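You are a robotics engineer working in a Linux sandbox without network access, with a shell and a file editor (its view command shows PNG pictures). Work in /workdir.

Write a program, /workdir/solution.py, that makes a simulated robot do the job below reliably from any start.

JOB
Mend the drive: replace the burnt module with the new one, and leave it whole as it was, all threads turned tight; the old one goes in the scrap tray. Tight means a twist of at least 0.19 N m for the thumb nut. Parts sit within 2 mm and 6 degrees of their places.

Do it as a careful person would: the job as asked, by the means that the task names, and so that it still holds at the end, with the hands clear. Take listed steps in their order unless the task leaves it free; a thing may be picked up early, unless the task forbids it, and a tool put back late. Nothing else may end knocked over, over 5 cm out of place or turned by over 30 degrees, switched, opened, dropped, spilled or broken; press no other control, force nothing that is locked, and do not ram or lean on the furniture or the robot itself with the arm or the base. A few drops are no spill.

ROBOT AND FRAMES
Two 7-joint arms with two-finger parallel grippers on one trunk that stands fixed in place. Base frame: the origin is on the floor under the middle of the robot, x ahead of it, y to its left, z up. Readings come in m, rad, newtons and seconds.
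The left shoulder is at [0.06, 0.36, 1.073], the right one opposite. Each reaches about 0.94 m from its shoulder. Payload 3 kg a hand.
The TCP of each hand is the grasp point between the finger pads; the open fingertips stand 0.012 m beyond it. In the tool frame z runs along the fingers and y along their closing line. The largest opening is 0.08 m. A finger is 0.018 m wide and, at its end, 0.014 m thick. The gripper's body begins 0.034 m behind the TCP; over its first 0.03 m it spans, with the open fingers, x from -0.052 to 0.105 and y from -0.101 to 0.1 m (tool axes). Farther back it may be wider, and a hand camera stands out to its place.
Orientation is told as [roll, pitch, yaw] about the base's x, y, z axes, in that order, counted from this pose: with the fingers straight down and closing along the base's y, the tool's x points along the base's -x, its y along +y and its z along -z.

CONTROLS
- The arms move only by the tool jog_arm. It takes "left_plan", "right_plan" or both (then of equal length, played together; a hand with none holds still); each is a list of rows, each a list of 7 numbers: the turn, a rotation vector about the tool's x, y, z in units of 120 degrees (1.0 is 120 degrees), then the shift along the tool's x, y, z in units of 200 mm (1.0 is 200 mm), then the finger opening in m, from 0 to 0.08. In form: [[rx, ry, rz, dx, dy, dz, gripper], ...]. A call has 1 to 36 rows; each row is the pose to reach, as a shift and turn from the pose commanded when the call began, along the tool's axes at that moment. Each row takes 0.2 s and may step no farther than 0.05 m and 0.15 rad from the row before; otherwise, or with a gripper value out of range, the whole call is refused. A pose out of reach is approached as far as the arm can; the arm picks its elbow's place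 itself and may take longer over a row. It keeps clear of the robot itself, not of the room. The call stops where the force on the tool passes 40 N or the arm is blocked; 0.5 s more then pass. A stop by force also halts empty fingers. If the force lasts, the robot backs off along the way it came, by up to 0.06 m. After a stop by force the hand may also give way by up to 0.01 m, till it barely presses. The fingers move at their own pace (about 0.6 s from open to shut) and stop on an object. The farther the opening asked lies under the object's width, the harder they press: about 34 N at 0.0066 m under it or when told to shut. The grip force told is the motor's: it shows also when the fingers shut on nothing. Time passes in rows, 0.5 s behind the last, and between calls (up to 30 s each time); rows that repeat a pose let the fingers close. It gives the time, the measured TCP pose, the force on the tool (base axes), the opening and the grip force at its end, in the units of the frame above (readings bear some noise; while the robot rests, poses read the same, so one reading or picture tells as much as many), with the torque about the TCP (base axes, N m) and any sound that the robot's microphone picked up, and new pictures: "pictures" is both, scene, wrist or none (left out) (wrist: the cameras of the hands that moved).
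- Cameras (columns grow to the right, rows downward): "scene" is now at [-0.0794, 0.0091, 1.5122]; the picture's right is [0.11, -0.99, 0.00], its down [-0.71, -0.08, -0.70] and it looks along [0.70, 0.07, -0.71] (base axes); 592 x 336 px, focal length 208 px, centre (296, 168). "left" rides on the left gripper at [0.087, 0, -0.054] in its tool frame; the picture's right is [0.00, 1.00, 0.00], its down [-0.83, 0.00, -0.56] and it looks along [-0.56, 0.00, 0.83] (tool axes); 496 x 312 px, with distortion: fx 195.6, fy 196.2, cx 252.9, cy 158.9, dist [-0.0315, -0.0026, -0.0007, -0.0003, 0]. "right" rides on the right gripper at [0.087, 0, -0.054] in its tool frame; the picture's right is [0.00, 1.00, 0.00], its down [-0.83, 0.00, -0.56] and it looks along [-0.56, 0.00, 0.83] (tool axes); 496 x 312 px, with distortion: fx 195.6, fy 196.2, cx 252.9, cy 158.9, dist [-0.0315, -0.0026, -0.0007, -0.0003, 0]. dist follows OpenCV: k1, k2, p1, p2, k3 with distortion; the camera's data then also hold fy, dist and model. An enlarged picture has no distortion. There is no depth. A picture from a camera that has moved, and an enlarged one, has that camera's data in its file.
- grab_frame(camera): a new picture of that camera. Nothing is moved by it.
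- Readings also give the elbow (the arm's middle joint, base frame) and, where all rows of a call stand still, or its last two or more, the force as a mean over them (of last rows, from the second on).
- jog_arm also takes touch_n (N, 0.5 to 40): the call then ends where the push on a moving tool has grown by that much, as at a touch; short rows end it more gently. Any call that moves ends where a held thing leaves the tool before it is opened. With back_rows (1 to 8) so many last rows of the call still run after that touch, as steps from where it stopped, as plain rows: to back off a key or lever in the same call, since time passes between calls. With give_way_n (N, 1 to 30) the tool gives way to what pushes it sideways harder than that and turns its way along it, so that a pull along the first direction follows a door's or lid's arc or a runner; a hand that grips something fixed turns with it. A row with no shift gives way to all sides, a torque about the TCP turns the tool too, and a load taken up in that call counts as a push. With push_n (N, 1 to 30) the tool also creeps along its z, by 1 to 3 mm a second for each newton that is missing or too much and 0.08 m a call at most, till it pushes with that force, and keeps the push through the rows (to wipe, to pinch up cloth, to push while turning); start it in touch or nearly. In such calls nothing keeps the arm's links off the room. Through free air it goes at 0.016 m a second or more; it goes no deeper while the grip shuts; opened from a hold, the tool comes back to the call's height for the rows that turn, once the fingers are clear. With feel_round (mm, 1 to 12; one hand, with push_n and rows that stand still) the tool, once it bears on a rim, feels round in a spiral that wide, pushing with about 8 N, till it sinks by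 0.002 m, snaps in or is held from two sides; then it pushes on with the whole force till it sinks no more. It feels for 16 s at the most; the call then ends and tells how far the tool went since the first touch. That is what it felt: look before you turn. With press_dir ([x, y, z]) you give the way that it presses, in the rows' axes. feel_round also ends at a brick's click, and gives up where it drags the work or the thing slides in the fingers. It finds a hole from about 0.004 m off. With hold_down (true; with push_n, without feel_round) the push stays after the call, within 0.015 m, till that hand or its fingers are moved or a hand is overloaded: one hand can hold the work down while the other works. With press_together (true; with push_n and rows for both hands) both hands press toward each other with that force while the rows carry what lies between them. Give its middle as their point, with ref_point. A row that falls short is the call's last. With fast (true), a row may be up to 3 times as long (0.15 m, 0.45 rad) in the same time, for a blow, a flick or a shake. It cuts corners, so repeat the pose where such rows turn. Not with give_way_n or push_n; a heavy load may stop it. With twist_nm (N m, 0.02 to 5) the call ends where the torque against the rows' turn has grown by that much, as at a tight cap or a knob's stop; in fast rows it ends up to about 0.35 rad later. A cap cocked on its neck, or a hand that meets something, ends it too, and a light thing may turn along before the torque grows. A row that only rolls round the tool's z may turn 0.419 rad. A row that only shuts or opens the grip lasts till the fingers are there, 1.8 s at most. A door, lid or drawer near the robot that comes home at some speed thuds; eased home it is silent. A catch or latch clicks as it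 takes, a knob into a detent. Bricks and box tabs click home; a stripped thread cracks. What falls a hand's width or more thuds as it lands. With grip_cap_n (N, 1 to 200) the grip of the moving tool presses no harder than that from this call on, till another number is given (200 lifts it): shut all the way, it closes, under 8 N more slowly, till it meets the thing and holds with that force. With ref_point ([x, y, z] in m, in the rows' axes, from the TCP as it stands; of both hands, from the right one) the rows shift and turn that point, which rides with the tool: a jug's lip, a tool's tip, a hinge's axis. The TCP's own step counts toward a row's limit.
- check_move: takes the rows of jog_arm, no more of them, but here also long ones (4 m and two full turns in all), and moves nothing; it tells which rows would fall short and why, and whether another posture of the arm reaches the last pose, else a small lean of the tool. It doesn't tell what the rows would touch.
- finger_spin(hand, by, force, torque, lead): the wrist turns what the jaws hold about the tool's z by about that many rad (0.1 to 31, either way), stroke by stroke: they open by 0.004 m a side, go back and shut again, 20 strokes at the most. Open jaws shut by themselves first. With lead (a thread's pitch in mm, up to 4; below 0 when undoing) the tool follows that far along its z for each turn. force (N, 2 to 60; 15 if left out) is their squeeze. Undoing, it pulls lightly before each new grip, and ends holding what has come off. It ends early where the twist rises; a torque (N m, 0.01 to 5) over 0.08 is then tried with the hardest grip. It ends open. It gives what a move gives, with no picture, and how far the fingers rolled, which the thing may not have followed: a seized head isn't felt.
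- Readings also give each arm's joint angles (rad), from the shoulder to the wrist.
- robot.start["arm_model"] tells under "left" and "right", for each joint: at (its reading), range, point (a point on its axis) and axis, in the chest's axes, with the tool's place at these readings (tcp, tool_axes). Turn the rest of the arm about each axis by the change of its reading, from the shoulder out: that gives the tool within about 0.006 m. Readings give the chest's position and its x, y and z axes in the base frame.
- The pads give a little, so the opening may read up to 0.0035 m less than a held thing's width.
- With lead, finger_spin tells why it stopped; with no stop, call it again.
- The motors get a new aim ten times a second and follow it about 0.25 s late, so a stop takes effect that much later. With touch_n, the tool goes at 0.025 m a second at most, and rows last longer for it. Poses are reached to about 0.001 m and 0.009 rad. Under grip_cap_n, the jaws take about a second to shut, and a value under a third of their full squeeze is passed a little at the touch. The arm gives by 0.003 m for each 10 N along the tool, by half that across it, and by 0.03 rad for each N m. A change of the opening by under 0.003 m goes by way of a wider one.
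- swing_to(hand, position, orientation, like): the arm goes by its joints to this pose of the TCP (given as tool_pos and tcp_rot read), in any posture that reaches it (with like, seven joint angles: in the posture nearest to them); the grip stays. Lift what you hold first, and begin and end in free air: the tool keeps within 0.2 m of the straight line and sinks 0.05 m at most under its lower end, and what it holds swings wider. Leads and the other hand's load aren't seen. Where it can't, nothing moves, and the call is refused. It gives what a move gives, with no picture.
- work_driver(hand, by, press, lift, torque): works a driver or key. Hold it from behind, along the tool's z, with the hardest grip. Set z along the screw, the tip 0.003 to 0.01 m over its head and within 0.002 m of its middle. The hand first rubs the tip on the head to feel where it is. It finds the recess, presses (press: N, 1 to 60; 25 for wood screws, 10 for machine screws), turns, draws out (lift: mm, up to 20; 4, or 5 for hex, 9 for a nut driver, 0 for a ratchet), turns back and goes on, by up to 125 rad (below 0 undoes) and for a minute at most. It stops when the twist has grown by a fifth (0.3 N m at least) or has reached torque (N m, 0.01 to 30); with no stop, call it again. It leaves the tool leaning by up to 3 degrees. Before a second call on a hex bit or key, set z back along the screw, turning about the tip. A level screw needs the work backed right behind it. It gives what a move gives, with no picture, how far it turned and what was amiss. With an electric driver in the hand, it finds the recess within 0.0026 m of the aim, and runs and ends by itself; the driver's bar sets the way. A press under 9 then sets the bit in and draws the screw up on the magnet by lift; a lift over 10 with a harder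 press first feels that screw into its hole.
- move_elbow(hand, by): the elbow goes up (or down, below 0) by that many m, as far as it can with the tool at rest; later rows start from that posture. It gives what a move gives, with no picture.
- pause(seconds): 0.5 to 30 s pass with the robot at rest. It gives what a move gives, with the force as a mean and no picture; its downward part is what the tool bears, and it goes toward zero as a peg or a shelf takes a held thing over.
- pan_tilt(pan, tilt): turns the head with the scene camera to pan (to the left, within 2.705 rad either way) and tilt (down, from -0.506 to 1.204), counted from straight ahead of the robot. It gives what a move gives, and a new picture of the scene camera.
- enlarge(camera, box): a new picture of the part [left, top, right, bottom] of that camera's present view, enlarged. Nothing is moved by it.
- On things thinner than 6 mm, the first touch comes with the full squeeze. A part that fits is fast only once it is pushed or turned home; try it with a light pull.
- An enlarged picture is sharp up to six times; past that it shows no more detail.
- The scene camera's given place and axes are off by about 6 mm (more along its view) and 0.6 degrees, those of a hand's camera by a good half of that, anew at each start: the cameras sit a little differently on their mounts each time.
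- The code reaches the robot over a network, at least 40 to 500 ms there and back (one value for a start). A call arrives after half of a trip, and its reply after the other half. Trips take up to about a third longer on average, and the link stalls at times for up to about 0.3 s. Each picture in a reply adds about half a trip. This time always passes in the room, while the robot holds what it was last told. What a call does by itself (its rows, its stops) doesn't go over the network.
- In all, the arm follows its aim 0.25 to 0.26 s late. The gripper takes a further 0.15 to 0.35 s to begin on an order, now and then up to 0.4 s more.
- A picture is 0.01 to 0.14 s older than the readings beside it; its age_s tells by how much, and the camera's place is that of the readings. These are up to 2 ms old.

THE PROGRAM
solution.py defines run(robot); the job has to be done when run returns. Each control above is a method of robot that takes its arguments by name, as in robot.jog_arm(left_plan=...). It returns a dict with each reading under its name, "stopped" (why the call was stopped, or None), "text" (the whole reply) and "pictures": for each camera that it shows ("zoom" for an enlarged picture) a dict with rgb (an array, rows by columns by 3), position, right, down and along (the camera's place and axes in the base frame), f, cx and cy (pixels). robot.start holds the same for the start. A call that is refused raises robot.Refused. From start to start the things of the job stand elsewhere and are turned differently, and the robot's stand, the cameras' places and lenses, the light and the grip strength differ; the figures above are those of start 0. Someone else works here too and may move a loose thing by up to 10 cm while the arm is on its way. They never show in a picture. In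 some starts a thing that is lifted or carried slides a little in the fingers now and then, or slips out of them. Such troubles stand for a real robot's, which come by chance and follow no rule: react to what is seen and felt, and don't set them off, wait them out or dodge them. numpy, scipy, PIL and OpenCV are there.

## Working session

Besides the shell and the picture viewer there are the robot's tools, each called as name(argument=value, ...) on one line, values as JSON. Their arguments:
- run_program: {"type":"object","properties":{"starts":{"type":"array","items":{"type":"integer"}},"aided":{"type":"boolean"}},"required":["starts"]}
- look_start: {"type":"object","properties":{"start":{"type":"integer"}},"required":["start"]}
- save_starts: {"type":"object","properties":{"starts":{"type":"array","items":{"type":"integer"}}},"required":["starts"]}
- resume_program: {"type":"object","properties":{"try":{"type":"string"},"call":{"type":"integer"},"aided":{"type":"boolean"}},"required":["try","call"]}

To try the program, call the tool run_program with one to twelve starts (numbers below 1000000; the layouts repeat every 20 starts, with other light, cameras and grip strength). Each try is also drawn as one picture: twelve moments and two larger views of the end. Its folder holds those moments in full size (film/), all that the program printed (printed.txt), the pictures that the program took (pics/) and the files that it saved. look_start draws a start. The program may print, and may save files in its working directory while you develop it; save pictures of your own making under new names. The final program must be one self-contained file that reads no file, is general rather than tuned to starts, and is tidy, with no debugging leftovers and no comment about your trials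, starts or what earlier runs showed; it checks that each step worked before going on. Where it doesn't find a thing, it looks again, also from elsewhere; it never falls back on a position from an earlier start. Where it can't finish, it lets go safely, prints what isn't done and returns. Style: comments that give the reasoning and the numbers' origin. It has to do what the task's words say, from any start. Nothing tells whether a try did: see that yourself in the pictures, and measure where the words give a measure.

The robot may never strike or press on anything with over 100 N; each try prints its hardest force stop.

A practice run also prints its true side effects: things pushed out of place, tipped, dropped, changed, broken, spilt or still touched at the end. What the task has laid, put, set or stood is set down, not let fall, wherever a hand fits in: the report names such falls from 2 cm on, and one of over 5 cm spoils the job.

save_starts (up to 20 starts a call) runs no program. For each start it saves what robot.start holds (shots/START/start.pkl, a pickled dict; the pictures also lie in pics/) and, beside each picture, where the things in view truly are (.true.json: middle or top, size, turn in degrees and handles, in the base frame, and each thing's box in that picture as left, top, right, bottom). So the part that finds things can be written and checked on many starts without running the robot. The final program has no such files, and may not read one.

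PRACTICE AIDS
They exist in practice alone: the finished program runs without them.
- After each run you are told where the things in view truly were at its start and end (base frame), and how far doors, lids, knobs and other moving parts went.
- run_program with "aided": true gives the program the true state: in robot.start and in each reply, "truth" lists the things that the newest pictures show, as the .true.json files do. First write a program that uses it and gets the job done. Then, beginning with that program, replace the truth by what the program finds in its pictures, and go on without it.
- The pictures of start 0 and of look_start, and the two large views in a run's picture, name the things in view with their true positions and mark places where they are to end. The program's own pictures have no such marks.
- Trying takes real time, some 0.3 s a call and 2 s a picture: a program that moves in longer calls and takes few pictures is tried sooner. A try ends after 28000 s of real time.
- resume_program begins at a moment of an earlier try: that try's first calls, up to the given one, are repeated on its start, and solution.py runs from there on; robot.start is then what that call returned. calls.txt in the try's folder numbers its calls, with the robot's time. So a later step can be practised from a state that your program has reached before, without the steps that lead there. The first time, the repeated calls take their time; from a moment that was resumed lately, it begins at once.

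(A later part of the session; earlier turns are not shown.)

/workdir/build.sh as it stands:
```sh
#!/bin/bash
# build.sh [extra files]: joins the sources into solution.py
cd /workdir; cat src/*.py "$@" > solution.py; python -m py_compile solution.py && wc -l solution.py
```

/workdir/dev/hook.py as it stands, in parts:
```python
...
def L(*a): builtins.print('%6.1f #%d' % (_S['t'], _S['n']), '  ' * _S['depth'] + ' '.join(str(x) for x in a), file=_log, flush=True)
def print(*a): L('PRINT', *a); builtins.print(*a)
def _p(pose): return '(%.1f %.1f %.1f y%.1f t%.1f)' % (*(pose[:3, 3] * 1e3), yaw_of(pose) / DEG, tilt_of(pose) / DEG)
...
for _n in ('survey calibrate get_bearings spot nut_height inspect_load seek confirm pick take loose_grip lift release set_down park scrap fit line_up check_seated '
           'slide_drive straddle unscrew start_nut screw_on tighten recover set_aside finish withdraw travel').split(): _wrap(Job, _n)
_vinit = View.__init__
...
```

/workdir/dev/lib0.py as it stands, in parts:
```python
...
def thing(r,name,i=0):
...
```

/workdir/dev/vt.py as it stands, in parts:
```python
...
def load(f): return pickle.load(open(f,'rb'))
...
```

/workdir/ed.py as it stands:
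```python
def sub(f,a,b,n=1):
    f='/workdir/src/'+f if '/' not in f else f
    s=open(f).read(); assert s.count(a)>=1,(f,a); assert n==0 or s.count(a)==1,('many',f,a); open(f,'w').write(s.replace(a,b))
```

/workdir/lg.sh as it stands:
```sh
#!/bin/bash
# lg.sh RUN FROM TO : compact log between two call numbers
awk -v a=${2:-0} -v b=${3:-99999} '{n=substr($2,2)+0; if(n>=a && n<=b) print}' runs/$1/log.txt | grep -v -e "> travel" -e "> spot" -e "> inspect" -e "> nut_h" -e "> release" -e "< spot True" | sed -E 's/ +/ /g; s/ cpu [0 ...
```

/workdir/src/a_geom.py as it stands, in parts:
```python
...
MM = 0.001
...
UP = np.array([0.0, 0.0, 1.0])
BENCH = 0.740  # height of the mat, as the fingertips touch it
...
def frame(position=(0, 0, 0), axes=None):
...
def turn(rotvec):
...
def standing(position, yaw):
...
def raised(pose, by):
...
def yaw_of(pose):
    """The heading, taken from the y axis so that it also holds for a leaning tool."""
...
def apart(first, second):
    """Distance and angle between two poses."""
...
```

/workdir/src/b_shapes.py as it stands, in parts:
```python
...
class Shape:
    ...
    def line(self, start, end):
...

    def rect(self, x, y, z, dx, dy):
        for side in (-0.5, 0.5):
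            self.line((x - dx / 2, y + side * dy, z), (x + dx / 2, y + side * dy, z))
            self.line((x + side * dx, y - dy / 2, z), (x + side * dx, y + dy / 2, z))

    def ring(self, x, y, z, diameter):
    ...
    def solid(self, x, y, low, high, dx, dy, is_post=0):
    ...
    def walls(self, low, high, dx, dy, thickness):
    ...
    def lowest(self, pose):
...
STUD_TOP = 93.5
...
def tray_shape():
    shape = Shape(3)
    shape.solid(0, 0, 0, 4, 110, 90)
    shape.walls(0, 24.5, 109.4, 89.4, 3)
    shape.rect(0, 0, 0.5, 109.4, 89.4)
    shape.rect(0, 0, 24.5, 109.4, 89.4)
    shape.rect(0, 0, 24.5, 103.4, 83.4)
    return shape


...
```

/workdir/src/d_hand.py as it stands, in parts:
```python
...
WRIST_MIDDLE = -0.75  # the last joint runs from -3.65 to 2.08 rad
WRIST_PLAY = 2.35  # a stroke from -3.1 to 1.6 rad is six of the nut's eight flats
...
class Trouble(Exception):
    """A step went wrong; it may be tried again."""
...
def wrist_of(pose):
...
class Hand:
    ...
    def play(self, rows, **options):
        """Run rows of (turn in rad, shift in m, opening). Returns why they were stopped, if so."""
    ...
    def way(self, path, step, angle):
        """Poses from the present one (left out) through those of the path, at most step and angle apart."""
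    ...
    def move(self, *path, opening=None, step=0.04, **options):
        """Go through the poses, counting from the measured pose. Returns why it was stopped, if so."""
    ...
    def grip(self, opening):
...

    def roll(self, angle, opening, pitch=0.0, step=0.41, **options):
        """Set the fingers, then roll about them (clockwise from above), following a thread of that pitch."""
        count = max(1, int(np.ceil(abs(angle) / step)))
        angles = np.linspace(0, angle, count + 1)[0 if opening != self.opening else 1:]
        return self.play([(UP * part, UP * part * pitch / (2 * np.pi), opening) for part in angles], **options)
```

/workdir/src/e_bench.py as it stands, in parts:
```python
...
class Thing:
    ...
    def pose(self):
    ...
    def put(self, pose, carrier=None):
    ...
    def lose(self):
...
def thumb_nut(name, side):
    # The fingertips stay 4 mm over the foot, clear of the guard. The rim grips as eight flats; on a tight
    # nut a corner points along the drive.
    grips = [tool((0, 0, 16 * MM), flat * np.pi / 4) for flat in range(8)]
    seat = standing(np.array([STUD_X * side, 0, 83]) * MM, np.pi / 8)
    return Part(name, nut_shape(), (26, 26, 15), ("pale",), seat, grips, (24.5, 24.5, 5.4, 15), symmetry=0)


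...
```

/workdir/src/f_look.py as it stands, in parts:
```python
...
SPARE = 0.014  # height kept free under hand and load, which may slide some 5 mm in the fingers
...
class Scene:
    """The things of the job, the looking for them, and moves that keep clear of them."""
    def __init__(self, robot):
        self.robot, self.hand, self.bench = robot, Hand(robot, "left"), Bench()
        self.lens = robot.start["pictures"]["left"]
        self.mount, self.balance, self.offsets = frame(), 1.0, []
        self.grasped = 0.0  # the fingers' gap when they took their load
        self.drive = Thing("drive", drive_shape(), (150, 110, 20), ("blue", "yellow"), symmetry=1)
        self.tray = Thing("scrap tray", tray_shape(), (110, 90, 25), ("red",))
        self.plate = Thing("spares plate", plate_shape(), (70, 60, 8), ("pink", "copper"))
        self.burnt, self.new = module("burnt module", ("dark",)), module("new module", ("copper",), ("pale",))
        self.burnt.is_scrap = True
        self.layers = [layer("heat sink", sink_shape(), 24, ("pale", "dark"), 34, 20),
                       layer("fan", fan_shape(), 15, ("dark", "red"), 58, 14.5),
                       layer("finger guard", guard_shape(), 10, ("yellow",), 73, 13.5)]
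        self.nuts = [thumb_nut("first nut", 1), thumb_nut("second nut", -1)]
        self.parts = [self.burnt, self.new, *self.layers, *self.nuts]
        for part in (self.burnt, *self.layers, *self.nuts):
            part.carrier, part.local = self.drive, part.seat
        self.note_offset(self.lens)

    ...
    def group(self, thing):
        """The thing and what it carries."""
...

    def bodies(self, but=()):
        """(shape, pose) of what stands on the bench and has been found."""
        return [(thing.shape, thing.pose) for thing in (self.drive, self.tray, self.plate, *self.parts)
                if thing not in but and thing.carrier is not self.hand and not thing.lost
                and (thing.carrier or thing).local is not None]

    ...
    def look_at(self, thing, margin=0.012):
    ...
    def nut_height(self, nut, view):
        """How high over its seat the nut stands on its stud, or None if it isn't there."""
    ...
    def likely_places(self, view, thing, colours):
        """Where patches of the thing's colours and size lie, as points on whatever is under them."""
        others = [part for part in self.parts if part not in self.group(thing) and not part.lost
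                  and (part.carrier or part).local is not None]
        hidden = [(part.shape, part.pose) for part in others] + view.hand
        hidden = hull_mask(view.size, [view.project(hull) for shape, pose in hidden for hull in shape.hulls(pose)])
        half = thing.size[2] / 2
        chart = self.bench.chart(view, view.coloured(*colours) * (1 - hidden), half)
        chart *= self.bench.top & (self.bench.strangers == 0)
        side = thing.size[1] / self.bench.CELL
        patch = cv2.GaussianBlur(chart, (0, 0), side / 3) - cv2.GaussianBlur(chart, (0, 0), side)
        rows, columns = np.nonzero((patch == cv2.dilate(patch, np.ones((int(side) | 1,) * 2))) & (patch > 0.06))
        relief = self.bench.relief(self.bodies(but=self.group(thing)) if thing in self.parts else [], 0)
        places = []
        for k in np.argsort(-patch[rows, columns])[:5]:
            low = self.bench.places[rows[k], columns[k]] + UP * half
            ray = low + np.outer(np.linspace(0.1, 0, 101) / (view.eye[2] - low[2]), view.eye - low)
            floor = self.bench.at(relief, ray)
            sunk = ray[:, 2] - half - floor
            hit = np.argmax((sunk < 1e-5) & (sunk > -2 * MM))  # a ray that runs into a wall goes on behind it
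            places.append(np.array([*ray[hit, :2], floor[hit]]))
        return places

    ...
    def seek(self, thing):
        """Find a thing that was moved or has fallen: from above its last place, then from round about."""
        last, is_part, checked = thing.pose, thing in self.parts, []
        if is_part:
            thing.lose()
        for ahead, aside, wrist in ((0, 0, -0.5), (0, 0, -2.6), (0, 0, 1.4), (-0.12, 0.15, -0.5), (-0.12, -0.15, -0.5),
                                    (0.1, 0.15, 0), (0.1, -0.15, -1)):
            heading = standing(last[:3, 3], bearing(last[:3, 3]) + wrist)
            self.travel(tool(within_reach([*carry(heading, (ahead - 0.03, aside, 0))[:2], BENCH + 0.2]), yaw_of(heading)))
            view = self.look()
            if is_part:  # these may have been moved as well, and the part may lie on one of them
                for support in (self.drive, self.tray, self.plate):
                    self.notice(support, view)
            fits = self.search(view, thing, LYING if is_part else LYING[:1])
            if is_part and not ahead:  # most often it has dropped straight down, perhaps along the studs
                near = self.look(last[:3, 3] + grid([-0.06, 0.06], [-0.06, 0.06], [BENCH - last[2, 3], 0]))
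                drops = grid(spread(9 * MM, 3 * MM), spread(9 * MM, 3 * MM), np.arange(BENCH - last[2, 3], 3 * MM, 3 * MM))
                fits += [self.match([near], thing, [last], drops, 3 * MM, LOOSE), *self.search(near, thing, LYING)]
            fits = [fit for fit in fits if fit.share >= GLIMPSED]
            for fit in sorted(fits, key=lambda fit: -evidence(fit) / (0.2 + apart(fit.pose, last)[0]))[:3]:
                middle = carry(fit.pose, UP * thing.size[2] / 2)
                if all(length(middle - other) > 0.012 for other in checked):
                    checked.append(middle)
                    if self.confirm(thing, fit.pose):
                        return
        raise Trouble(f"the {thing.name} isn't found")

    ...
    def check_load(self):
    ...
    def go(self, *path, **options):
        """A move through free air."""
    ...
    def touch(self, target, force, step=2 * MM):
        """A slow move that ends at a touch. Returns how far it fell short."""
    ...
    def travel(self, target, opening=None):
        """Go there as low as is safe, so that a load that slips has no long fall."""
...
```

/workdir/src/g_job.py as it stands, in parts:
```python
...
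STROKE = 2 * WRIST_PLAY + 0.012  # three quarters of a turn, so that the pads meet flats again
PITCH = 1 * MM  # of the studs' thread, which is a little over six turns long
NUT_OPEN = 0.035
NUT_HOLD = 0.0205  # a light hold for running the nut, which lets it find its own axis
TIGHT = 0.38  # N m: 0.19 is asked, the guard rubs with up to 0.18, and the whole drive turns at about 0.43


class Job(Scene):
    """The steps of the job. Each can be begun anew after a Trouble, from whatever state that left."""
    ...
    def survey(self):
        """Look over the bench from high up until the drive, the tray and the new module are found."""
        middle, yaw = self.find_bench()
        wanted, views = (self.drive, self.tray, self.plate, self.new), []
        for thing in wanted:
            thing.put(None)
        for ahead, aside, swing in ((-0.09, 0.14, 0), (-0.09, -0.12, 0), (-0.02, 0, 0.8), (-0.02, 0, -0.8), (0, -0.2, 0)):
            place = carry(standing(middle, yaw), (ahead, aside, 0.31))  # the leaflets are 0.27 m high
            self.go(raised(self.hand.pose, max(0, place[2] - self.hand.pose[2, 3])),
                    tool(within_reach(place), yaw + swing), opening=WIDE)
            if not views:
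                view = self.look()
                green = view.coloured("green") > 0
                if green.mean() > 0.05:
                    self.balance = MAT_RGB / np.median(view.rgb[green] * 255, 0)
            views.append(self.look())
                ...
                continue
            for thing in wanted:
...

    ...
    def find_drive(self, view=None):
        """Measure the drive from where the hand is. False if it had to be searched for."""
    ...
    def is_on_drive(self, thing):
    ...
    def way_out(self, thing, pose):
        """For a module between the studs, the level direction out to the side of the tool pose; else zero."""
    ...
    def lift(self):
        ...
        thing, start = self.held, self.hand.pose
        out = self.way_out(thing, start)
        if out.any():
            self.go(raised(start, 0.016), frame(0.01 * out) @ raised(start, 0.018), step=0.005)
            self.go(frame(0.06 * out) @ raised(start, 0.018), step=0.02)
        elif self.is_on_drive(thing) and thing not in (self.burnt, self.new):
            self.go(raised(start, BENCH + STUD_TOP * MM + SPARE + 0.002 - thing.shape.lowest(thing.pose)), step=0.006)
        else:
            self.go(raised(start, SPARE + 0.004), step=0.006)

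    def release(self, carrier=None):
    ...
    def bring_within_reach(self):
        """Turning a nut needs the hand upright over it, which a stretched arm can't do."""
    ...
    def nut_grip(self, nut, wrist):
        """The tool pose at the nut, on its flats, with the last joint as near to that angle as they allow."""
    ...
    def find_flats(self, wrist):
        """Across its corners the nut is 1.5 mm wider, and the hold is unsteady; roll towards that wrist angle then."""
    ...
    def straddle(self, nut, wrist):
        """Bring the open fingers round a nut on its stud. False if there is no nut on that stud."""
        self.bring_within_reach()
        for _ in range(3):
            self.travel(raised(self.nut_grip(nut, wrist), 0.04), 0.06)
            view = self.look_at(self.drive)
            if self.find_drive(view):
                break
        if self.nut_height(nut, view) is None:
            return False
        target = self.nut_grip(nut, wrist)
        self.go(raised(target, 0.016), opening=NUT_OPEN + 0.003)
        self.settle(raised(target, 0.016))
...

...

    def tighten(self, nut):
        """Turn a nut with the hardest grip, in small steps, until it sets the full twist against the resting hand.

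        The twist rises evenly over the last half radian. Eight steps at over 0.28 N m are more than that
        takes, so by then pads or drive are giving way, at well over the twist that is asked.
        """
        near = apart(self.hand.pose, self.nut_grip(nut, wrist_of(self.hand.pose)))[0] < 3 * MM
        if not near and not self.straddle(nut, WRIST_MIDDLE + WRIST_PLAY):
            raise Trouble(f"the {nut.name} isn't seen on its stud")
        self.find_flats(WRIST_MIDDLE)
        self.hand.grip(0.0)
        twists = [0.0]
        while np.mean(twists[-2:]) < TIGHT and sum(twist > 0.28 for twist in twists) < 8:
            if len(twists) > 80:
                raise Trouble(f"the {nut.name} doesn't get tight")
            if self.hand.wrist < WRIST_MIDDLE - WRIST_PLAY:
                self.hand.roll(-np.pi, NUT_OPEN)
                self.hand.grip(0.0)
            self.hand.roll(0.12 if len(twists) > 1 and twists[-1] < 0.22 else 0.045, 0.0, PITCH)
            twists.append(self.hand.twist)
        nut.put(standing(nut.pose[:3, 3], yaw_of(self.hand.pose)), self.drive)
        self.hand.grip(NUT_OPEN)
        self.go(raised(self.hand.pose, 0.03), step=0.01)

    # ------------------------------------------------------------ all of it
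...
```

```bash
cd /workdir; mkdir -p old/c5; cp src/*.py old/c5/; cat > /tmp/e1.py <<'E'
import sys; sys.path.insert(0,'/workdir')
from ed import sub
sub('b_shapes.py','''    def rect(self, x, y, z, dx, dy):
        for side in (-0.5, 0.5):
            self.line((x - dx / 2, y + side * dy, z), (x + dx / 2, y + side * dy, z))
            self.line((x + side * dx, y - dy / 2, z), (x + side * dx, y + dy / 2, z))
''','''    def rect(self, x, y, z, dx, dy, corner=0.0):
        for side in (-0.5, 0.5):
            self.line((x - dx / 2 + corner, y + side * dy, z), (x + dx / 2 - corner, y + side * dy, z))
            self.line((x + side * dx, y - dy / 2 + corner, z), (x + side * dx, y + dy / 2 - corner, z))
''')
sub('b_shapes.py','''    shape.solid(0, 0, 0, 4, 110, 90)
    shape.walls(0, 24.5, 109.4, 89.4, 3)
    shape.rect(0, 0, 0.5, 109.4, 89.4)
    shape.rect(0, 0, 24.5, 109.4, 89.4)
    shape.rect(0, 0, 24.5, 103.4, 83.4)
''','''    shape.solid(0, 0, 0, 4, 108, 88)
    shape.walls(2, 24.5, 110, 90, 2.4)
    for z, inset in ((1.5, 1), (24.5, 0), (24.5, 2.3), (4, 2.8)):  # rounded foot, rim, and floor
        shape.rect(0, 0, z, 110 - 2 * inset, 90 - 2 * inset, corner=7)
''')
sub('e_bench.py','''(26, 26, 15), ("pale",), seat''','''(26, 26, 15), ("pale", "dark"), seat''')
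sub('f_look.py','''    def bodies(self, but=()):
        """(shape, pose) of what stands on the bench and has been found."""
        return [(thing.shape, thing.pose) for thing in (self.drive, self.tray, self.plate, *self.parts)
''','''    def bodies(self, but=()):
        """(shape, pose) of what stands on the bench and has been found."""
        return [(thing.shape, thing.pose) for thing in (*self.supports, *self.parts)
''')
sub('f_look.py','''        self.parts = [self.burnt, self.new, *self.layers, *self.nuts]
''','''        self.supports = [self.drive, self.tray, self.plate]
        self.parts = [self.burnt, self.new, *self.layers, *self.nuts]
''')
sub('f_look.py','''        others = [part for part in self.parts if part not in self.group(thing) and not part.lost
                  and (part.carrier or part).local is not None]
        hidden = [(part.shape, part.pose) for part in others] + view.hand
''','''        hidden = self.bodies(but=self.supports + self.group(thing)) + view.hand
''')
sub('f_look.py','''                for support in (self.drive, self.tray, self.plate):
''','''                for support in self.supports:
''')
sub('f_look.py','''        if is_part:
            thing.lose()
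        for ahead''','''        if is_part:
            thing.lose()
        if thing is self.drive:  # its studs may now be anywhere round the hand
            self.go(raised(self.hand.pose, max(0, BENCH + 0.2 - self.hand.pose[2, 3])), step=0.025)
        for ahead''')
sub('g_job.py','''        wanted, views = (self.drive, self.tray, self.plate, self.new), []
''','''        wanted, views = (*self.supports, self.new), []
''')
sub('g_job.py','''        out = self.way_out(thing, start)
        if out.any():
            self.go(raised(start, 0.016), frame(0.01 * out) @ raised(start, 0.018), step=0.005)
            self.go(frame(0.06 * out) @ raised(start, 0.018), step=0.02)
        elif self.is_on_drive(thing) and thing not in (self.burnt, self.new):
            self.go(raised(start, BENCH + STUD_TOP * MM + SPARE + 0.002 - thing.shape.lowest(thing.pose)), step=0.006)
        else:
            self.go(raised(start, SPARE + 0.004), step=0.006)
''','''        out, on_drive, height = self.way_out(thing, start), self.is_on_drive(thing), SPARE + 0.003
        if on_drive and thing not in (self.burnt, self.new):
            height += BENCH + STUD_TOP * MM - thing.shape.lowest(thing.pose)
        # The drive would come along at 9 N. The first stop may be only a pressure that is let off.
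        if all(self.touch(raised(start, height), 6, step=5 * MM) < -3 * MM for _ in range(2)):
            self.go(start, step=0.005)
            self.release(self.drive if on_drive else None)
            raise Trouble(f"the {thing.name} doesn't come free")
        if out.any():
            self.go(frame(0.01 * out) @ raised(start, height), frame(0.06 * out) @ raised(start, height), step=0.015)
''')
sub('g_job.py','''        """Bring the open fingers round a nut on its stud. False if there is no nut on that stud."""
        self.bring_within_reach()
        for _ in range(3):
            self.travel(raised(self.nut_grip(nut, wrist), 0.04), 0.06)
            view = self.look_at(self.drive)
            if self.find_drive(view):
                break
        if self.nut_height(nut, view) is None:
            return False
        target = self.nut_grip(nut, wrist)
''','''        """Bring the open fingers round a nut on its stud. False if none is seen there from any side."""
        for heading in (wrist, WRIST_MIDDLE, 2 * WRIST_MIDDLE - wrist, wrist):
            self.bring_within_reach()
            self.travel(raised(self.nut_grip(nut, heading), 0.04), 0.06)
            view = self.look_at(self.drive)
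            if self.find_drive(view) and self.nut_height(nut, view) is not None:
                break
        else:
            nut.lose()
            return False
        target = self.nut_grip(nut, wrist)
        if heading != wrist:
            self.travel(raised(target, 0.04))
''')
sub('g_job.py','''        """Turn a nut with the hardest grip, in small steps, until it sets the full twist against the resting hand.

        The twist rises evenly over the last half radian. Eight steps at over 0.28 N m are more than that
        takes, so by then pads or drive are giving way, at well over the twist that is asked.
        """
        near = apart(self.hand.pose, self.nut_grip(nut, wrist_of(self.hand.pose)))[0] < 3 * MM
        if not near and not self.straddle(nut, WRIST_MIDDLE + WRIST_PLAY):
            raise Trouble(f"the {nut.name} isn't seen on its stud")
        self.find_flats(WRIST_MIDDLE)
        self.hand.grip(0.0)
        twists = [0.0]
        while np.mean(twists[-2:]) < TIGHT and sum(twist > 0.28 for twist in twists) < 8:
            if len(twists) > 80:
                raise Trouble(f"the {nut.name} doesn't get tight")
            if self.hand.wrist < WRIST_MIDDLE - WRIST_PLAY:
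                self.hand.roll(-np.pi, NUT_OPEN)
                self.hand.grip(0.0)
            self.hand.roll(0.12 if len(twists) > 1 and twists[-1] < 0.22 else 0.045, 0.0, PITCH)
            twists.append(self.hand.twist)
        nut.put(standing(nut.pose[:3, 3], yaw_of(self.hand.pose)), self.drive)
        self.hand.grip(NUT_OPEN)
        self.go(raised(self.hand.pose, 0.03), step=0.01)
''','''        near = apart(self.hand.pose, self.nut_grip(nut, wrist_of(self.hand.pose)))[0] < 3 * MM
        if not near and not self.straddle(nut, WRIST_MIDDLE + WRIST_PLAY):
            raise Trouble(f"the {nut.name} isn't seen on its stud")
        for _ in range(3):
            self.find_flats(WRIST_MIDDLE)
            self.hand.grip(0.0)
            self.hand.advance(BEAR_DOWN)
            tight = self.wring()
            self.hand.advance(-BEAR_DOWN)
            nut.put(standing(nut.pose[:3, 3], yaw_of(self.hand.pose)), self.drive)
            if tight:
                self.hand.grip(NUT_OPEN)
                return self.go(raised(self.hand.pose, 0.03), step=0.01)
            self.hand.roll(-STROKE, NUT_OPEN)
        raise Trouble(f"the {nut.name} doesn't get tight")
''')
sub('g_job.py','''    def tighten(self, nut):
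''','''    def wring(self):
        """Turn in small steps until the nut sets the full twist against the resting hand. False at the wrist's end.

        The twist rises evenly over the last half radian. Eight steps at over 0.28 N m are more than that
        takes, so by then pads or drive are giving way, at well over the twist that is asked.
        """
        twists = [0.0]
        while self.hand.wrist > WRIST_MIDDLE - WRIST_PLAY:
            if self.hand.roll(0.12 if len(twists) > 1 and twists[-1] < 0.22 else 0.045, 0.0, PITCH) or len(twists) > 80:
                raise Trouble("the hand can't turn the nut")
            twists.append(self.hand.twist)
            if np.mean(twists[-2:]) > TIGHT or twists[-1] > TIGHT + 0.08 or sum(twist > 0.28 for twist in twists) > 7:
                return True
        return False

    def tighten(self, nut):
''')
sub('g_job.py','''TIGHT = 0.38  # N m: 0.19 is asked, the guard rubs with up to 0.18, and the whole drive turns at about 0.43
''','''TIGHT = 0.38  # N m: 0.19 is asked, and the guard rubs with up to 0.18
BEAR_DOWN = 2.5 * MM  # some 8 N on the nut; under its own 13 N alone the drive would turn along
''')
sub('d_hand.py','''    def roll(self, angle''','''    def advance(self, way):
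        """Along the fingers, counted from the commanded pose: against something firm that makes a push."""
        return self.play([((0, 0, 0), UP * way, self.opening)])

    def roll(self, angle''')
E
python /tmp/e1.py; cat ed.py; ./lg.sh 026_start3 140 262 | grep -v -e "jog" -e "> lift" | cut -c1-160 | awk '!/match/ || $5>0.3' | head -120
```

```text
def sub(f,a,b,n=1):
    f='/workdir/src/'+f if '/' not in f else f
    s=open(f).read(); assert s.count(a)>=1,(f,a); assert n==0 or s.count(a)==1,('many',f,a); open(f,'w').write(s.replace(a,b))
304.1 #140 !! TROUBLE the burnt module slipped out of the fingers
304.1 #140 PRINT Trying again, as the burnt module slipped out of the fingers.
304.1 #140 > recover
306.6 #142 > scrap burnt module
306.6 #142 > pick burnt module
306.6 #142 > seek burnt module
308.4 #144 match m047_144_drive 0.62 n880 e12.4 (765.7 135.4 740.0 y-127.4 t0.0) ERR [-0.3 -0.6 0.] y-0.4 tilt 0
308.4 #144 match m048_144_scrap_tray 0.48 n249 e4.4 (555.5 -92.5 740.0 y-13.7 t0.0)
308.4 #144 match m049_144_burnt_module 0.64 n162 e5.6 (765.9 136.1 760.0 y52.4 t0.0) ERR [-0.1 1.1 -0.] y-0.6 tilt 0
308.4 #144 match m053_144_burnt_module 0.31 n91 e1.0 (591.7 -293.6 759.8 y10.9 t90.0) ERR [-167.4 -427.3 -7.2] y-42.1 tilt 0
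308.4 #145 match m054_145_burnt_module 0.62 n212 e6.1 (765.2 136.6 761.8 y-126.0 t3.2) ERR [-0.9 1.3 1.7] y1.0 tilt 0
308.4 #145 match m055_145_burnt_module 0.66 n208 e6.6 (765.5 135.1 760.0 y52.7 t0.0) ERR [-0.5 0.1 -0.] y-0.3 tilt 0
308.4 #145 > confirm burnt module
331.5 #151 match m060_151_burnt_module 0.64 n588 e10.7 (765.9 135.6 759.7 y52.5 t0.4) ERR [-0.1 0.6 -0.3] y-0.5 tilt 0
331.5 #151 < confirm True (765.9 135.6 759.7 y-127.5 t0.4) ERR [-0.1 0.6 -0.3] y-0.5 tilt 0
331.5 #151 > take burnt module
352.5 #159 match m061_159_burnt_module 0.79 n161 e7.5 (718.4 171.4 777.1 y-127.5 t0.5) ERR [-0.6 -0.6 0.1] y-0.5 tilt 0
352.5 #159 < held True burnt module tool off grip [0.4 0.2 0.2] [0.1 -0.3 0.] ERR [-0.6 -0.6 0.1] y-0.5 tilt 0
355.2 #160 INJECT drop burnt module (632.0 24.6 792.9 y-163.3 t0.6)
357.9 #162 !! TROUBLE the burnt module slipped out of the fingers
357.9 #162 PRINT Trying again, as the burnt module slipped out of the fingers.
357.9 #162 > recover
360.4 #164 > scrap burnt module
360.4 #164 > pick burnt module
360.4 #164 > seek burnt module
361.8 #166 match m062_166_drive 0.62 n1050 e13.7 (766.7 135.5 740.0 y-127.3 t0.0) ERR [0.7 -0.5 0.] y-0.3 tilt 0
361.8 #166 match m063_166_scrap_tray 0.54 n270 e5.5 (556.3 -92.8 740.0 y-14.0 t0.0) ERR [-1.7 0.2 0.5] y0.0 tilt 0
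361.8 #166 match m064_166_burnt_module 0.75 n91 e5.3 (632.0 22.4 754.0 y-162.7 t180.0) ERR [-1. 0.4 0.] y0.3 tilt 0
361.8 #166 match m067_166_burnt_module 0.35 n125 e1.6 (741.5 72.9 775.8 y-38.1 t90.0) ERR [104.2 45.4 28.8] y-55.1 tilt 0
361.8 #167 match m069_167_burnt_module 0.68 n210 e7.0 (632.1 22.5 742.0 y-163.5 t1.1) ERR [-0.8 0.4 2.] y-0.5 tilt 0
361.8 #167 match m070_167_burnt_module 0.66 n205 e6.6 (632.6 21.5 740.0 y16.8 t0.0) ERR [-0.4 -0.5 0.] y-0.2 tilt 0
361.8 #167 match m072_167_burnt_module 0.40 n208 e2.8 (691.2 117.6 757.3 y52.3 t0.0) ERR [58.2 95.6 17.3] y35.3 tilt 0
361.8 #167 > confirm burnt module
384.6 #173 match m075_173_burnt_module 0.74 n617 e13.5 (633.0 21.9 740.1 y-163.4 t0.3) ERR [-0. -0.1 0.1] y-0.4 tilt 0
384.6 #173 < confirm True (633.0 21.9 740.1 y-163.4 t0.3) ERR [-0. -0.1 0.1] y-0.4 tilt 0
384.6 #173 > loose_grip burnt module
384.6 #173 < loose (633.0 21.8 756.3 y-163.4 t179.7) lean 0 w 32.0 rest 0.00
384.6 #173 > take burnt module
401.2 #181 match m076_181_burnt_module 0.69 n175 e6.5 (631.8 21.3 757.6 y-163.3 t0.2) ERR [-0.2 0.2 0.6] y-0.3 tilt 0
401.2 #181 < held True burnt module tool off grip [-16.5 -0.4 7.2] [13.3 13.5 89.3] ERR [-0.2 0.2 0.6] y-0.3 tilt 0
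403.8 #183 match m077_183_scrap_tray 0.50 n207 e4.3 (558.6 -93.0 740.0 y-14.4 t0.0) ERR [0.6 -0. 0.5] y-0.4 tilt 0
403.8 #184 match m078_184_burnt_module 0.71 n172 e6.7 (556.6 -92.3 785.0 y-149.3 t0.3) ERR [-0.4 -0.3 0.] y-0.3 tilt 0
403.8 #184 < held True burnt module tool off grip [-16.6 -0.3 7.1] [13.3 13.6 89.2] ERR [-0.4 -0.3 0.] y-0.3 tilt 0
403.8 #184 > set_down scrap tray
414.3 #190 match m079_190_burnt_module 0.66 n213 e6.8 (558.6 -93.9 744.0 y-149.2 t0.0) ERR [-0.4 0.1 0.] y-0.2 tilt 0
414.3 #190 > fit new module
414.3 #190 > pick new module
418.1 #192 match m080_192_new_module 0.75 n198 e7.8 (445.0 6.9 748.0 y-59.5 t0.0) ERR [-0. -1.1 0.] y0.5 tilt 0
418.1 #192 > take new module
427.1 #200 INJECT drop new module (445.8 6.5 757.2 y-59.4 t0.2)
429.9 #202 !! TROUBLE the new module slipped out of the fingers
429.9 #202 PRINT Trying again, as the new module slipped out of the fingers.
429.9 #202 > recover
432.4 #204 > fit new module
432.4 #204 > pick new module
432.4 #204 > seek new module
436.4 #206 match m081_206_scrap_tray 0.54 n358 e6.5 (557.7 -93.2 740.0 y-13.9 t0.0) ERR [-0.3 -0.2 0.5] y0.1 tilt 0
436.4 #206 match m083_206_new_module 0.65 n163 e5.8 (444.9 5.5 748.0 y121.0 t0.0) ERR [-1.1 0.5 0.] y-0.0 tilt 0
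436.4 #206 match m085_206_new_module 0.33 n33 e0.8 (667.7 -373.4 754.0 y-139.9 t180.0) ERR [221.7 -378.4 -8.] y-80.9 tilt 0
436.4 #207 match m087_207_new_module 0.77 n202 e8.1 (444.7 4.7 747.8 y-59.3 t3.0) ERR [-1.1 0. -0.2] y-0.3 tilt 0
436.4 #207 match m088_207_new_module 0.69 n218 e7.2 (445.1 5.3 748.0 y121.2 t0.0) ERR [-0.9 0.3 0.] y0.2 tilt 0
436.4 #207 match m089_207_new_module 0.37 n55 e1.2 (354.0 -79.0 755.9 y-45.1 t90.0) ERR [-97. -89. 0.9] y13.9 tilt 0
436.4 #207 > confirm new module
456.8 #213 match m091_213_new_module 0.71 n625 e12.7 (445.4 5.0 747.7 y-59.0 t0.9) ERR [-0.5 0. -0.3] y-0.0 tilt 0
456.8 #213 < confirm True (445.4 5.0 747.7 y-59.0 t0.9) ERR [-0.5 0. -0.3] y-0.0 tilt 0
456.8 #213 > take new module
479.4 #221 INJECT drop new module (444.8 5.2 765.1 y-59.0 t1.1)
482.0 #223 !! TROUBLE the new module slipped out of the fingers
482.0 #223 PRINT Trying again, as the new module slipped out of the fingers.
482.0 #223 > recover
484.4 #225 > fit new module
484.4 #225 > pick new module
484.4 #225 > seek new module
488.3 #227 match m092_227_scrap_tray 0.52 n371 e6.2 (558.0 -93.2 740.0 y-13.5 t0.0) ERR [0. -0.2 0.5] y0.5 tilt 0
488.3 #227 match m093_227_new_module 0.31 n95 e1.1 (808.1 -3.9 754.0 y-138.2 t180.0) ERR [362.1 -9.9 -8.] y-78.2 tilt 0
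488.3 #227 match m094_227_new_module 0.68 n160 e6.0 (445.8 6.4 748.0 y120.6 t0.0) ERR [-0.2 0.4 0.] y0.6 tilt 0
488.3 #227 match m095_227_new_module 0.34 n76 e1.2 (843.1 30.2 754.0 y-136.9 t180.0) ERR [397.1 24.2 -8.] y-76.9 tilt 0
488.3 #227 match m096_227_new_module 0.34 n43 e0.9 (670.6 -379.7 740.0 y6.6 t0.0) ERR [224.6 -385.7 -8.] y66.6 tilt 0
488.3 #228 match m098_228_new_module 0.78 n210 e8.4 (445.7 5.9 748.3 y-59.8 t2.6) ERR [-0.1 0.1 0.3] y0.2 tilt 0
488.3 #228 match m099_228_new_module 0.71 n209 e7.3 (446.0 6.2 748.0 y120.3 t0.0) ERR [-0. 0.2 0.] y0.3 tilt 0
488.3 #228 > confirm new module
509.3 #234 match m102_234_new_module 0.74 n629 e13.6 (446.0 6.0 747.9 y120.4 t0.9) ERR [0.1 0.1 -0.1] y0.4 tilt 0
509.3 #234 < confirm True (446.0 6.0 747.9 y-59.6 t0.9) ERR [0.1 0.1 -0.1] y0.4 tilt 0
509.3 #234 > take new module
533.4 #244 match m103_244_new_module 0.78 n142 e6.9 (446.6 5.8 765.7 y-59.7 t0.5) ERR [-0.4 -0.2 -0.3] y0.3 tilt 0
533.4 #244 < held True new module tool off grip [0.8 0.3 -0.5] [0.2 0.5 -0.2] ERR [-0.4 -0.2 -0.3] y0.3 tilt 0
537.5 #246 match m104_246_new_module 0.75 n139 e6.5 (720.1 169.7 779.3 y-127.2 t0.1) ERR [0.1 -0.3 0.3] y-0.2 tilt 1
537.5 #246 < held True new module tool off grip [1.2 0.2 -0.7] [0.1 0.1 -0.2] ERR [0.1 -0.3 0.3] y-0.2 tilt 1
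539.3 #247 > line_up
539.3 #248 match m105_248_new_module 0.75 n153 e6.8 (759.4 141.2 771.1 y-127.7 t0.3) ERR [0.4 -0.8 0.1] y0.3 tilt 0
539.3 #248 < held True new module tool off grip [1.6 0.2 -0.9] [0.2 0.2 -0.3] ERR [0.4 -0.8 0.1] y0.3 tilt 0
539.3 #249 match m106_249_drive 0.47 n529 e6.3 (765.5 134.8 740.0 y-127.7 t0.0) ERR [-0.5 -1.2 0.] y-0.7 tilt 0
550.5 #257 > check_seated new module
550.5 #258 match m107_258_drive 0.67 n1118 e15.6 (765.8 135.3 740.0 y-127.4 t0.0) ERR [-0.2 -0.7 0.] y-0.4 tilt 0
550.5 #258 match m108_258_new_module 0.82 n197 e8.6 (765.2 135.5 760.0 y-127.6 t0.0) ERR [0.2 -0.5 0.] y-0.6 tilt 0
550.5 #258 > fit heat sink
550.5 #258 > pick heat sink
555.0 #260 match m109_260_heat_sink 0.49 n409 e5.9 (609.8 102.2 740.0 y-127.6 t0.0) ERR [-0.2 0.2 0.] y0.4 tilt 0
555.0 #260 > take heat sink
```

```bash
cd /workdir; cat > dev/inject.py <<'E'


# ---- practice only: let go of the load now and then, and put beliefs off as if things had been moved
_PLANS = [dict(drop={'first nut': (0.5, 1), 'second nut': (0.3, 2), 'fan': (0.3, 1)}, move=['new module', 'scrap tray']),
          dict(drop={'finger guard': (0.3, 2), 'heat sink': (0.3, 2)}, move=['first nut', 'fan'])]
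_rng = None; _drops = {}; _plan = None
def _init(self):
    global _rng, _plan
    if _rng is None:
        _rng = np.random.default_rng(int(abs(self.lens['f']) * 1000) + 1); _plan = _PLANS[_rng.integers(len(_PLANS))]; L('PLAN', _plan)
_go = Scene.go
def _go2(self, *path, **options):
    _init(self); t = self.held; D = _plan['drop']
    if t and t.name in D and _drops.get(t.name, 0) < D[t.name][1] and apart(self.hand.pose, path[-1])[0] > 0.008 and _rng.random() < D[t.name][0]:
        _drops[t.name] = _drops.get(t.name, 0) + 1
        poses = self.hand.way(path, 0.005, 0.05); k = _rng.integers(len(poses) // 3, len(poses))
        self.hand.move(*poses[k % 4:k + 1:4], step=0.03)
        L('INJECT drop', t.name, _p(t.pose)); self.hand.grip(self.hand.gap + 0.004); self.hand.move(raised(self.hand.pose, 0.012), step=0.004); self.hand.gap = 0.0
        self.check_load()
    return _go(self, *path, **options)
Scene.go = _go2
def _shift(self, t):
    _init(self)
    if t.name in _plan['move'] and t.carrier is None and not t.lost:
        _plan['move'].remove(t.name); a = _rng.uniform(0, 6.28); d = _rng.uniform(0.03, 0.1)
        t.put(frame((d * np.cos(a), d * np.sin(a), 0)) @ t.pose @ turn(UP * _rng.uniform(-0.3, 0.3))); L('INJECT move', t.name, round(d, 3), _p(t.pose))
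_pick = Job.pick
def _pick2(self, thing, *a):
    _shift(self, thing); _pick(self, thing, *a)
    if thing is self.burnt: _shift(self, self.tray)
    if thing.name == 'fan' and a: _shift(self, self.drive)
Job.pick = _pick2
E
sed -i 's/slide_drive straddle unscrew start_nut screw_on tighten recover/slide_drive straddle unscrew start_nut screw_on tighten wring recover/' dev/hook.py
./build.sh dev/hook.py dev/inject.py; python - <<'E'
import pickle,numpy as np
for n in range(20):
    f=pickle.load(open(f'/workdir/shots/{n}/start.pkl','rb'))['pictures']['left']['f']
    print(n,np.random.default_rng(int(abs(f)*1000)+1).integers(2),end=' | ')
E
```

```text
1903 solution.py
0 1 | 1 1 | 2 1 | 3 1 | 4 1 | 5 1 | 6 1 | 7 1 | 8 1 | 9 1 | 10 1 | 11 1 | 12 1 | 13 1 | 14 1 | 15 1 | 16 1 | 17 1 | 18 1 | 19 1 | 
```

```bash
cd /workdir; sed -i "s/int(abs(self.lens\['f'\]) \* 1000) + 1/int(abs(self.lens['position'][1]) * 1e4) + 1/" dev/inject.py; ./build.sh dev/hook.py dev/inject.py; python - <<'E'
import pickle,numpy as np
for n in range(20):
    f=pickle.load(open(f'/workdir/shots/{n}/start.pkl','rb'))['pictures']['left']['position'][1]
    print(n,np.random.default_rng(int(abs(f)*1e4)+1).integers(2),end=' | ')
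E
```

```text
1903 solution.py
0 0 | 1 1 | 2 1 | 3 1 | 4 1 | 5 1 | 6 1 | 7 0 | 8 0 | 9 0 | 10 1 | 11 0 | 12 0 | 13 1 | 14 1 | 15 1 | 16 0 | 17 1 | 18 0 | 19 1 | 
```

run_program(starts=[0,8,5,19], aided=true)

```text
start 0: the program ran to its end; ended at 1053 s after 348 calls; force stops 0; side effects: wj drive nut1 is still touched; picture: runs/027_start0/film.png
truly, at the start (base frame, m): motor drive middle [0.812, 0.095, 0.787], turned -140.0 degrees; new module middle [0.564, -0.011, 0.755], turned -38.0 degrees; drive heat sink middle [0.812, 0.094, 0.786], turned -140.0 degrees; drive fan middle [0.812, 0.094, 0.805], turned -140.0 degrees; finger guard middle [0.812, 0.095, 0.818], turned -140.0 degrees; thumb nut middle [0.84, 0.118, 0.83], turned -140.0 degrees; thumb nut middle [0.785, 0.071, 0.83], turned -140.0 degrees; scrap tray top [0.672, -0.05, 0.744], turned -135.0 degrees; spares plate middle [0.564, -0.011, 0.744], turned -128.0 degrees; scrap tray middle [0.672, -0.05, 0.752], turned -135.0 degrees
truly, at the end (base frame, m): motor drive middle [0.778, 0.106, 0.787], turned -140.0 degrees; new module middle [0.564, -0.012, 0.755], turned -39.0 degrees; drive heat sink middle [0.778, 0.107, 0.786], turned -139.0 degrees; drive fan middle [0.777, 0.107, 0.805], turned -140.0 degrees; finger guard middle [0.777, 0.106, 0.818], turned -140.0 degrees; thumb nut middle [0.805, 0.13, 0.83], turned -140.0 degrees; scrap tray top [0.672, -0.05, 0.744], turned -135.0 degrees; spares plate middle [0.564, -0.012, 0.744], turned -129.0 degrees; scrap tray middle [0.672, -0.05, 0.752], turned -135.0 degrees
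Trying again, as the first nut slipped out of the fingers.
Trying again, as there is no room for the fingers round the first nut.
Trying again, as there is no room for the fingers round the first nut.
Trying again, as there is no room for the fingers round the first nut.
Trying again, as there is no room for the fingers round the first nut.
Stopped, as there is no room for the fingers round the first nut. Not done: take the first nut off; take the second nut off; lift the finger guard off; lift the fan off; lift the heat sink off; scrap the burnt module; fit the new module; fit the heat sink; fit the fan; fit the finger guard; screw the first nut on; screw the second nut on; tighten the second nut; tighten the first nut; slide the drive back; check the drive

start 8: the program ran to its end; ended at 1297 s after 575 calls; force stops 0; side effects: none; picture: runs/027_start8/film.png
truly, at the start (base frame, m): motor drive middle [0.77, 0.065, 0.787], turned -123.0 degrees; new module middle [0.488, -0.151, 0.755], turned -44.0 degrees; drive heat sink middle [0.77, 0.065, 0.786], turned -123.0 degrees; drive fan middle [0.77, 0.065, 0.805], turned -123.0 degrees; finger guard middle [0.77, 0.065, 0.818], turned -123.0 degrees; thumb nut middle [0.79, 0.095, 0.83], turned -123.0 degrees; thumb nut middle [0.75, 0.035, 0.83], turned -123.0 degrees; burnt module middle [0.77, 0.065, 0.767], turned -123.0 degrees; scrap tray top [0.614, -0.188, 0.744], turned 66.0 degrees; scrap tray middle [0.614, -0.188, 0.752], turned 66.0 degrees; spares plate middle [0.488, -0.151, 0.744], turned -134.0 degrees; motor drive leaflet middle [0.833, -0.226, 0.873], turned -135.0 degrees
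truly, at the end (base frame, m): motor drive middle [0.768, 0.066, 0.787], turned -122.0 degrees; drive heat sink middle [0.768, 0.067, 0.786], turned -122.0 degrees; drive fan middle [0.768, 0.067, 0.805], turned -122.0 degrees; finger guard middle [0.768, 0.067, 0.818], turned -122.0 degrees; thumb nut middle [0.787, 0.097, 0.83], turned 142.0 degrees; thumb nut middle [0.749, 0.036, 0.83], turned 137.0 degrees; burnt module middle [0.615, -0.183, 0.751], turned -118.0 degrees; scrap tray top [0.614, -0.188, 0.744], turned 66.0 degrees; placer nozzle middle [0.903, 0.265, 0.769], turned -135.0 degrees
Trying again, as the first nut slipped out of the fingers.
Trying again, as the hand doesn't get to its place.
Trying again, as the fan slipped out of the fingers.
The drive is mended, both nuts are tight and the burnt module lies in the scrap tray.

start 5: the program ran to its end; ended at 1262 s after 553 calls; force stops 0; side effects: none; picture: runs/027_start5/film.png
truly, at the start (base frame, m): motor drive middle [0.745, 0.137, 0.787], turned -90.0 degrees; new module middle [0.505, -0.022, 0.755], turned -41.0 degrees; drive heat sink middle [0.745, 0.137, 0.786], turned -90.0 degrees; drive fan middle [0.745, 0.137, 0.805], turned -90.0 degrees; finger guard middle [0.745, 0.137, 0.818], turned -90.0 degrees; thumb nut middle [0.745, 0.173, 0.83], turned -90.0 degrees; thumb nut middle [0.745, 0.101, 0.83], turned -90.0 degrees; scrap tray top [0.601, -0.12, 0.744], turned -135.0 degrees; scrap tray middle [0.601, -0.12, 0.752], turned -135.0 degrees; spares plate middle [0.505, -0.022, 0.744], turned -131.0 degrees; motor drive leaflet middle [0.874, -0.086, 0.873], turned -134.0 degrees
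truly, at the end (base frame, m): motor drive middle [0.743, 0.138, 0.787], turned -89.0 degrees; drive heat sink middle [0.743, 0.138, 0.786], turned -89.0 degrees; drive fan middle [0.743, 0.139, 0.805], turned -89.0 degrees; finger guard middle [0.743, 0.138, 0.818], turned -89.0 degrees; thumb nut middle [0.76, 0.268, 0.747], turned 180.0 degrees; thumb nut middle [0.701, 0.012, 0.747], turned 90.0 degrees; burnt module middle [0.601, -0.12, 0.751], turned -135.0 degrees; scrap tray top [0.601, -0.12, 0.744], turned -135.0 degrees; spares plate middle [0.505, -0.022, 0.744], turned -131.0 degrees; scrap tray middle [0.601, -0.12, 0.752], turned -135.0 degrees
Trying again, as the second nut slipped out of the fingers.
Trying again, as the new module slipped out of the fingers.
Trying again, as the finger guard slipped out of the fingers.
Trying again, as the finger guard slipped out of the fingers.
Trying again, as the first nut has slid in the fingers.
Trying again, as the first nut has slid in the fingers.
Trying again, as the first nut slipped out of the fingers.
Trying again, as the first nut has slid in the fingers.
Trying again, as the first nut has slid in the fingers.
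Stopped, as the first nut has slid in the fingers. Not done: screw the first nut on; screw the second nut on; tighten the second nut; tighten the first nut; slide the drive back; check the drive

start 19: the program ran to its end; ended at 1197 s after 631 calls; force stops 0; side effects: none; picture: runs/027_start19/film.png
truly, at the start (base frame, m): motor drive middle [0.774, 0.066, 0.787], turned -161.0 degrees; new module middle [0.467, -0.109, 0.755], turned -41.0 degrees; drive heat sink middle [0.774, 0.065, 0.786], turned -161.0 degrees; drive fan middle [0.774, 0.065, 0.805], turned -161.0 degrees; finger guard middle [0.774, 0.066, 0.818], turned -161.0 degrees; thumb nut middle [0.808, 0.077, 0.83], turned -161.0 degrees; thumb nut middle [0.74, 0.054, 0.83], turned -161.0 degrees; scrap tray top [0.701, -0.124, 0.744], turned 22.0 degrees; spares plate middle [0.467, -0.109, 0.744], turned -131.0 degrees; scrap tray middle [0.701, -0.124, 0.752], turned 22.0 degrees
truly, at the end (base frame, m): motor drive middle [0.76, 0.073, 0.787], turned -159.0 degrees; drive heat sink middle [0.76, 0.073, 0.786], turned -160.0 degrees; drive fan middle [0.76, 0.073, 0.805], turned -160.0 degrees; finger guard middle [0.76, 0.073, 0.818], turned -160.0 degrees; thumb nut middle [0.794, 0.086, 0.83], turned 9.0 degrees; thumb nut middle [0.726, 0.061, 0.83], turned -48.0 degrees; burnt module middle [0.701, -0.124, 0.751], turned -173.0 degrees; scrap tray top [0.701, -0.124, 0.744], turned 22.0 degrees; spares plate middle [0.467, -0.109, 0.744], turned -131.0 degrees
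Trying again, as the finger guard doesn't come free.
Trying again, as the finger guard slipped out of the fingers.
Trying again, as the finger guard slipped out of the fingers.
Trying again, as the first nut slipped out of the fingers.
Trying again, as the first nut has slid in the fingers.
Trying again, as the first nut doesn't take the thread.
The drive is mended, both nuts are tight and the burnt module lies in the scrap tray.
```

```bash
cd /workdir; for s in 0 8 5 19; do echo "== $s"; grep -E "PLAN|INJECT|!! TROUBLE" runs/027_start$s/log.txt | sed -E 's/ +/ /g' | cut -c1-150; done
```

```text
== 0
 2.4 #1 PLAN {'drop': {'first nut': (0.5, 1), 'second nut': (0.3, 2), 'fan': (0.3, 1)}, 'move': ['new module', 'scrap tray']}
 147.3 #54 INJECT drop first nut (698.1 82.4 836.6 y63.0 t0.5)
 150.0 #56 !! TROUBLE the first nut slipped out of the fingers
 408.9 #143 !! TROUBLE there is no room for the fingers round the first nut
 562.2 #194 !! TROUBLE there is no room for the fingers round the first nut
 711.5 #244 !! TROUBLE there is no room for the fingers round the first nut
 859.5 #289 !! TROUBLE there is no room for the fingers round the first nut
1020.8 #344 !! TROUBLE there is no room for the fingers round the first nut
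== 8
 2.4 #1 PLAN {'drop': {'first nut': (0.5, 1), 'second nut': (0.3, 2), 'fan': (0.3, 1)}, 'move': ['new module', 'scrap tray']}
 141.5 #44 INJECT drop first nut (723.1 -9.5 824.4 y56.2 t0.6)
 144.9 #46 !! TROUBLE the first nut slipped out of the fingers
 312.2 #105 !! TROUBLE the hand doesn't get to its place
 613.8 #237 INJECT move scrap tray 0.043 (612.2 -228.4 740.0 y63.2 t0.0)
 642.3 #252 INJECT move new module 0.095 (563.9 -202.1 748.0 y-62.1 t0.0)
 795.1 #328 INJECT drop fan (768.7 66.5 837.3 y-123.0 t0.1)
 798.7 #330 !! TROUBLE the fan slipped out of the fingers
== 5
 2.3 #1 PLAN {'drop': {'finger guard': (0.3, 2), 'heat sink': (0.3, 2)}, 'move': ['first nut', 'fan']}
 232.6 #77 !! TROUBLE the second nut slipped out of the fingers
 420.3 #178 !! TROUBLE the new module slipped out of the fingers
 538.5 #239 INJECT move fan 0.064 (762.7 -39.1 740.0 y-105.0 t0.0)
 641.5 #281 INJECT drop finger guard (710.9 152.9 847.3 y-89.4 t0.4)
 644.6 #283 !! TROUBLE the finger guard slipped out of the fingers
 893.3 #363 INJECT drop finger guard (743.0 138.2 841.8 y-89.4 t0.3)
 896.4 #365 !! TROUBLE the finger guard slipped out of the fingers
 974.1 #396 INJECT move first nut 0.06 (659.6 57.5 740.0 y77.8 t0.0)
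1053.1 #427 !! TROUBLE the first nut has slid in the fingers
1087.3 #451 !! TROUBLE the first nut has slid in the fingers
1111.9 #467 !! TROUBLE the first nut slipped out of the fingers
1179.3 #498 !! TROUBLE the first nut has slid in the fingers
1211.8 #520 !! TROUBLE the first nut has slid in the fingers
1247.8 #546 !! TROUBLE the first nut has slid in the fingers
== 19
 2.0 #1 PLAN {'drop': {'finger guard': (0.3, 2), 'heat sink': (0.3, 2)}, 'move': ['first nut', 'fan']}
 280.8 #116 !! TROUBLE the finger guard doesn't come free
 505.1 #246 INJECT move fan 0.078 (631.9 190.9 740.0 y-103.7 t0.0)
 602.0 #294 INJECT drop finger guard (759.3 72.0 838.4 y-160.0 t0.3)
 604.7 #296 !! TROUBLE the finger guard slipped out of the fingers
 663.8 #320 INJECT drop finger guard (758.3 72.7 837.1 y-159.7 t0.3)
 666.4 #322 !! TROUBLE the finger guard slipped out of the fingers
 738.1 #352 INJECT move first nut 0.046 (597.4 26.2 740.0 y46.6 t0.0)
 786.9 #374 !! TROUBLE the first nut slipped out of the fingers
 871.6 #422 !! TROUBLE the first nut has slid in the fingers
 903.7 #446 !! TROUBLE the first nut doesn't take the thread
```

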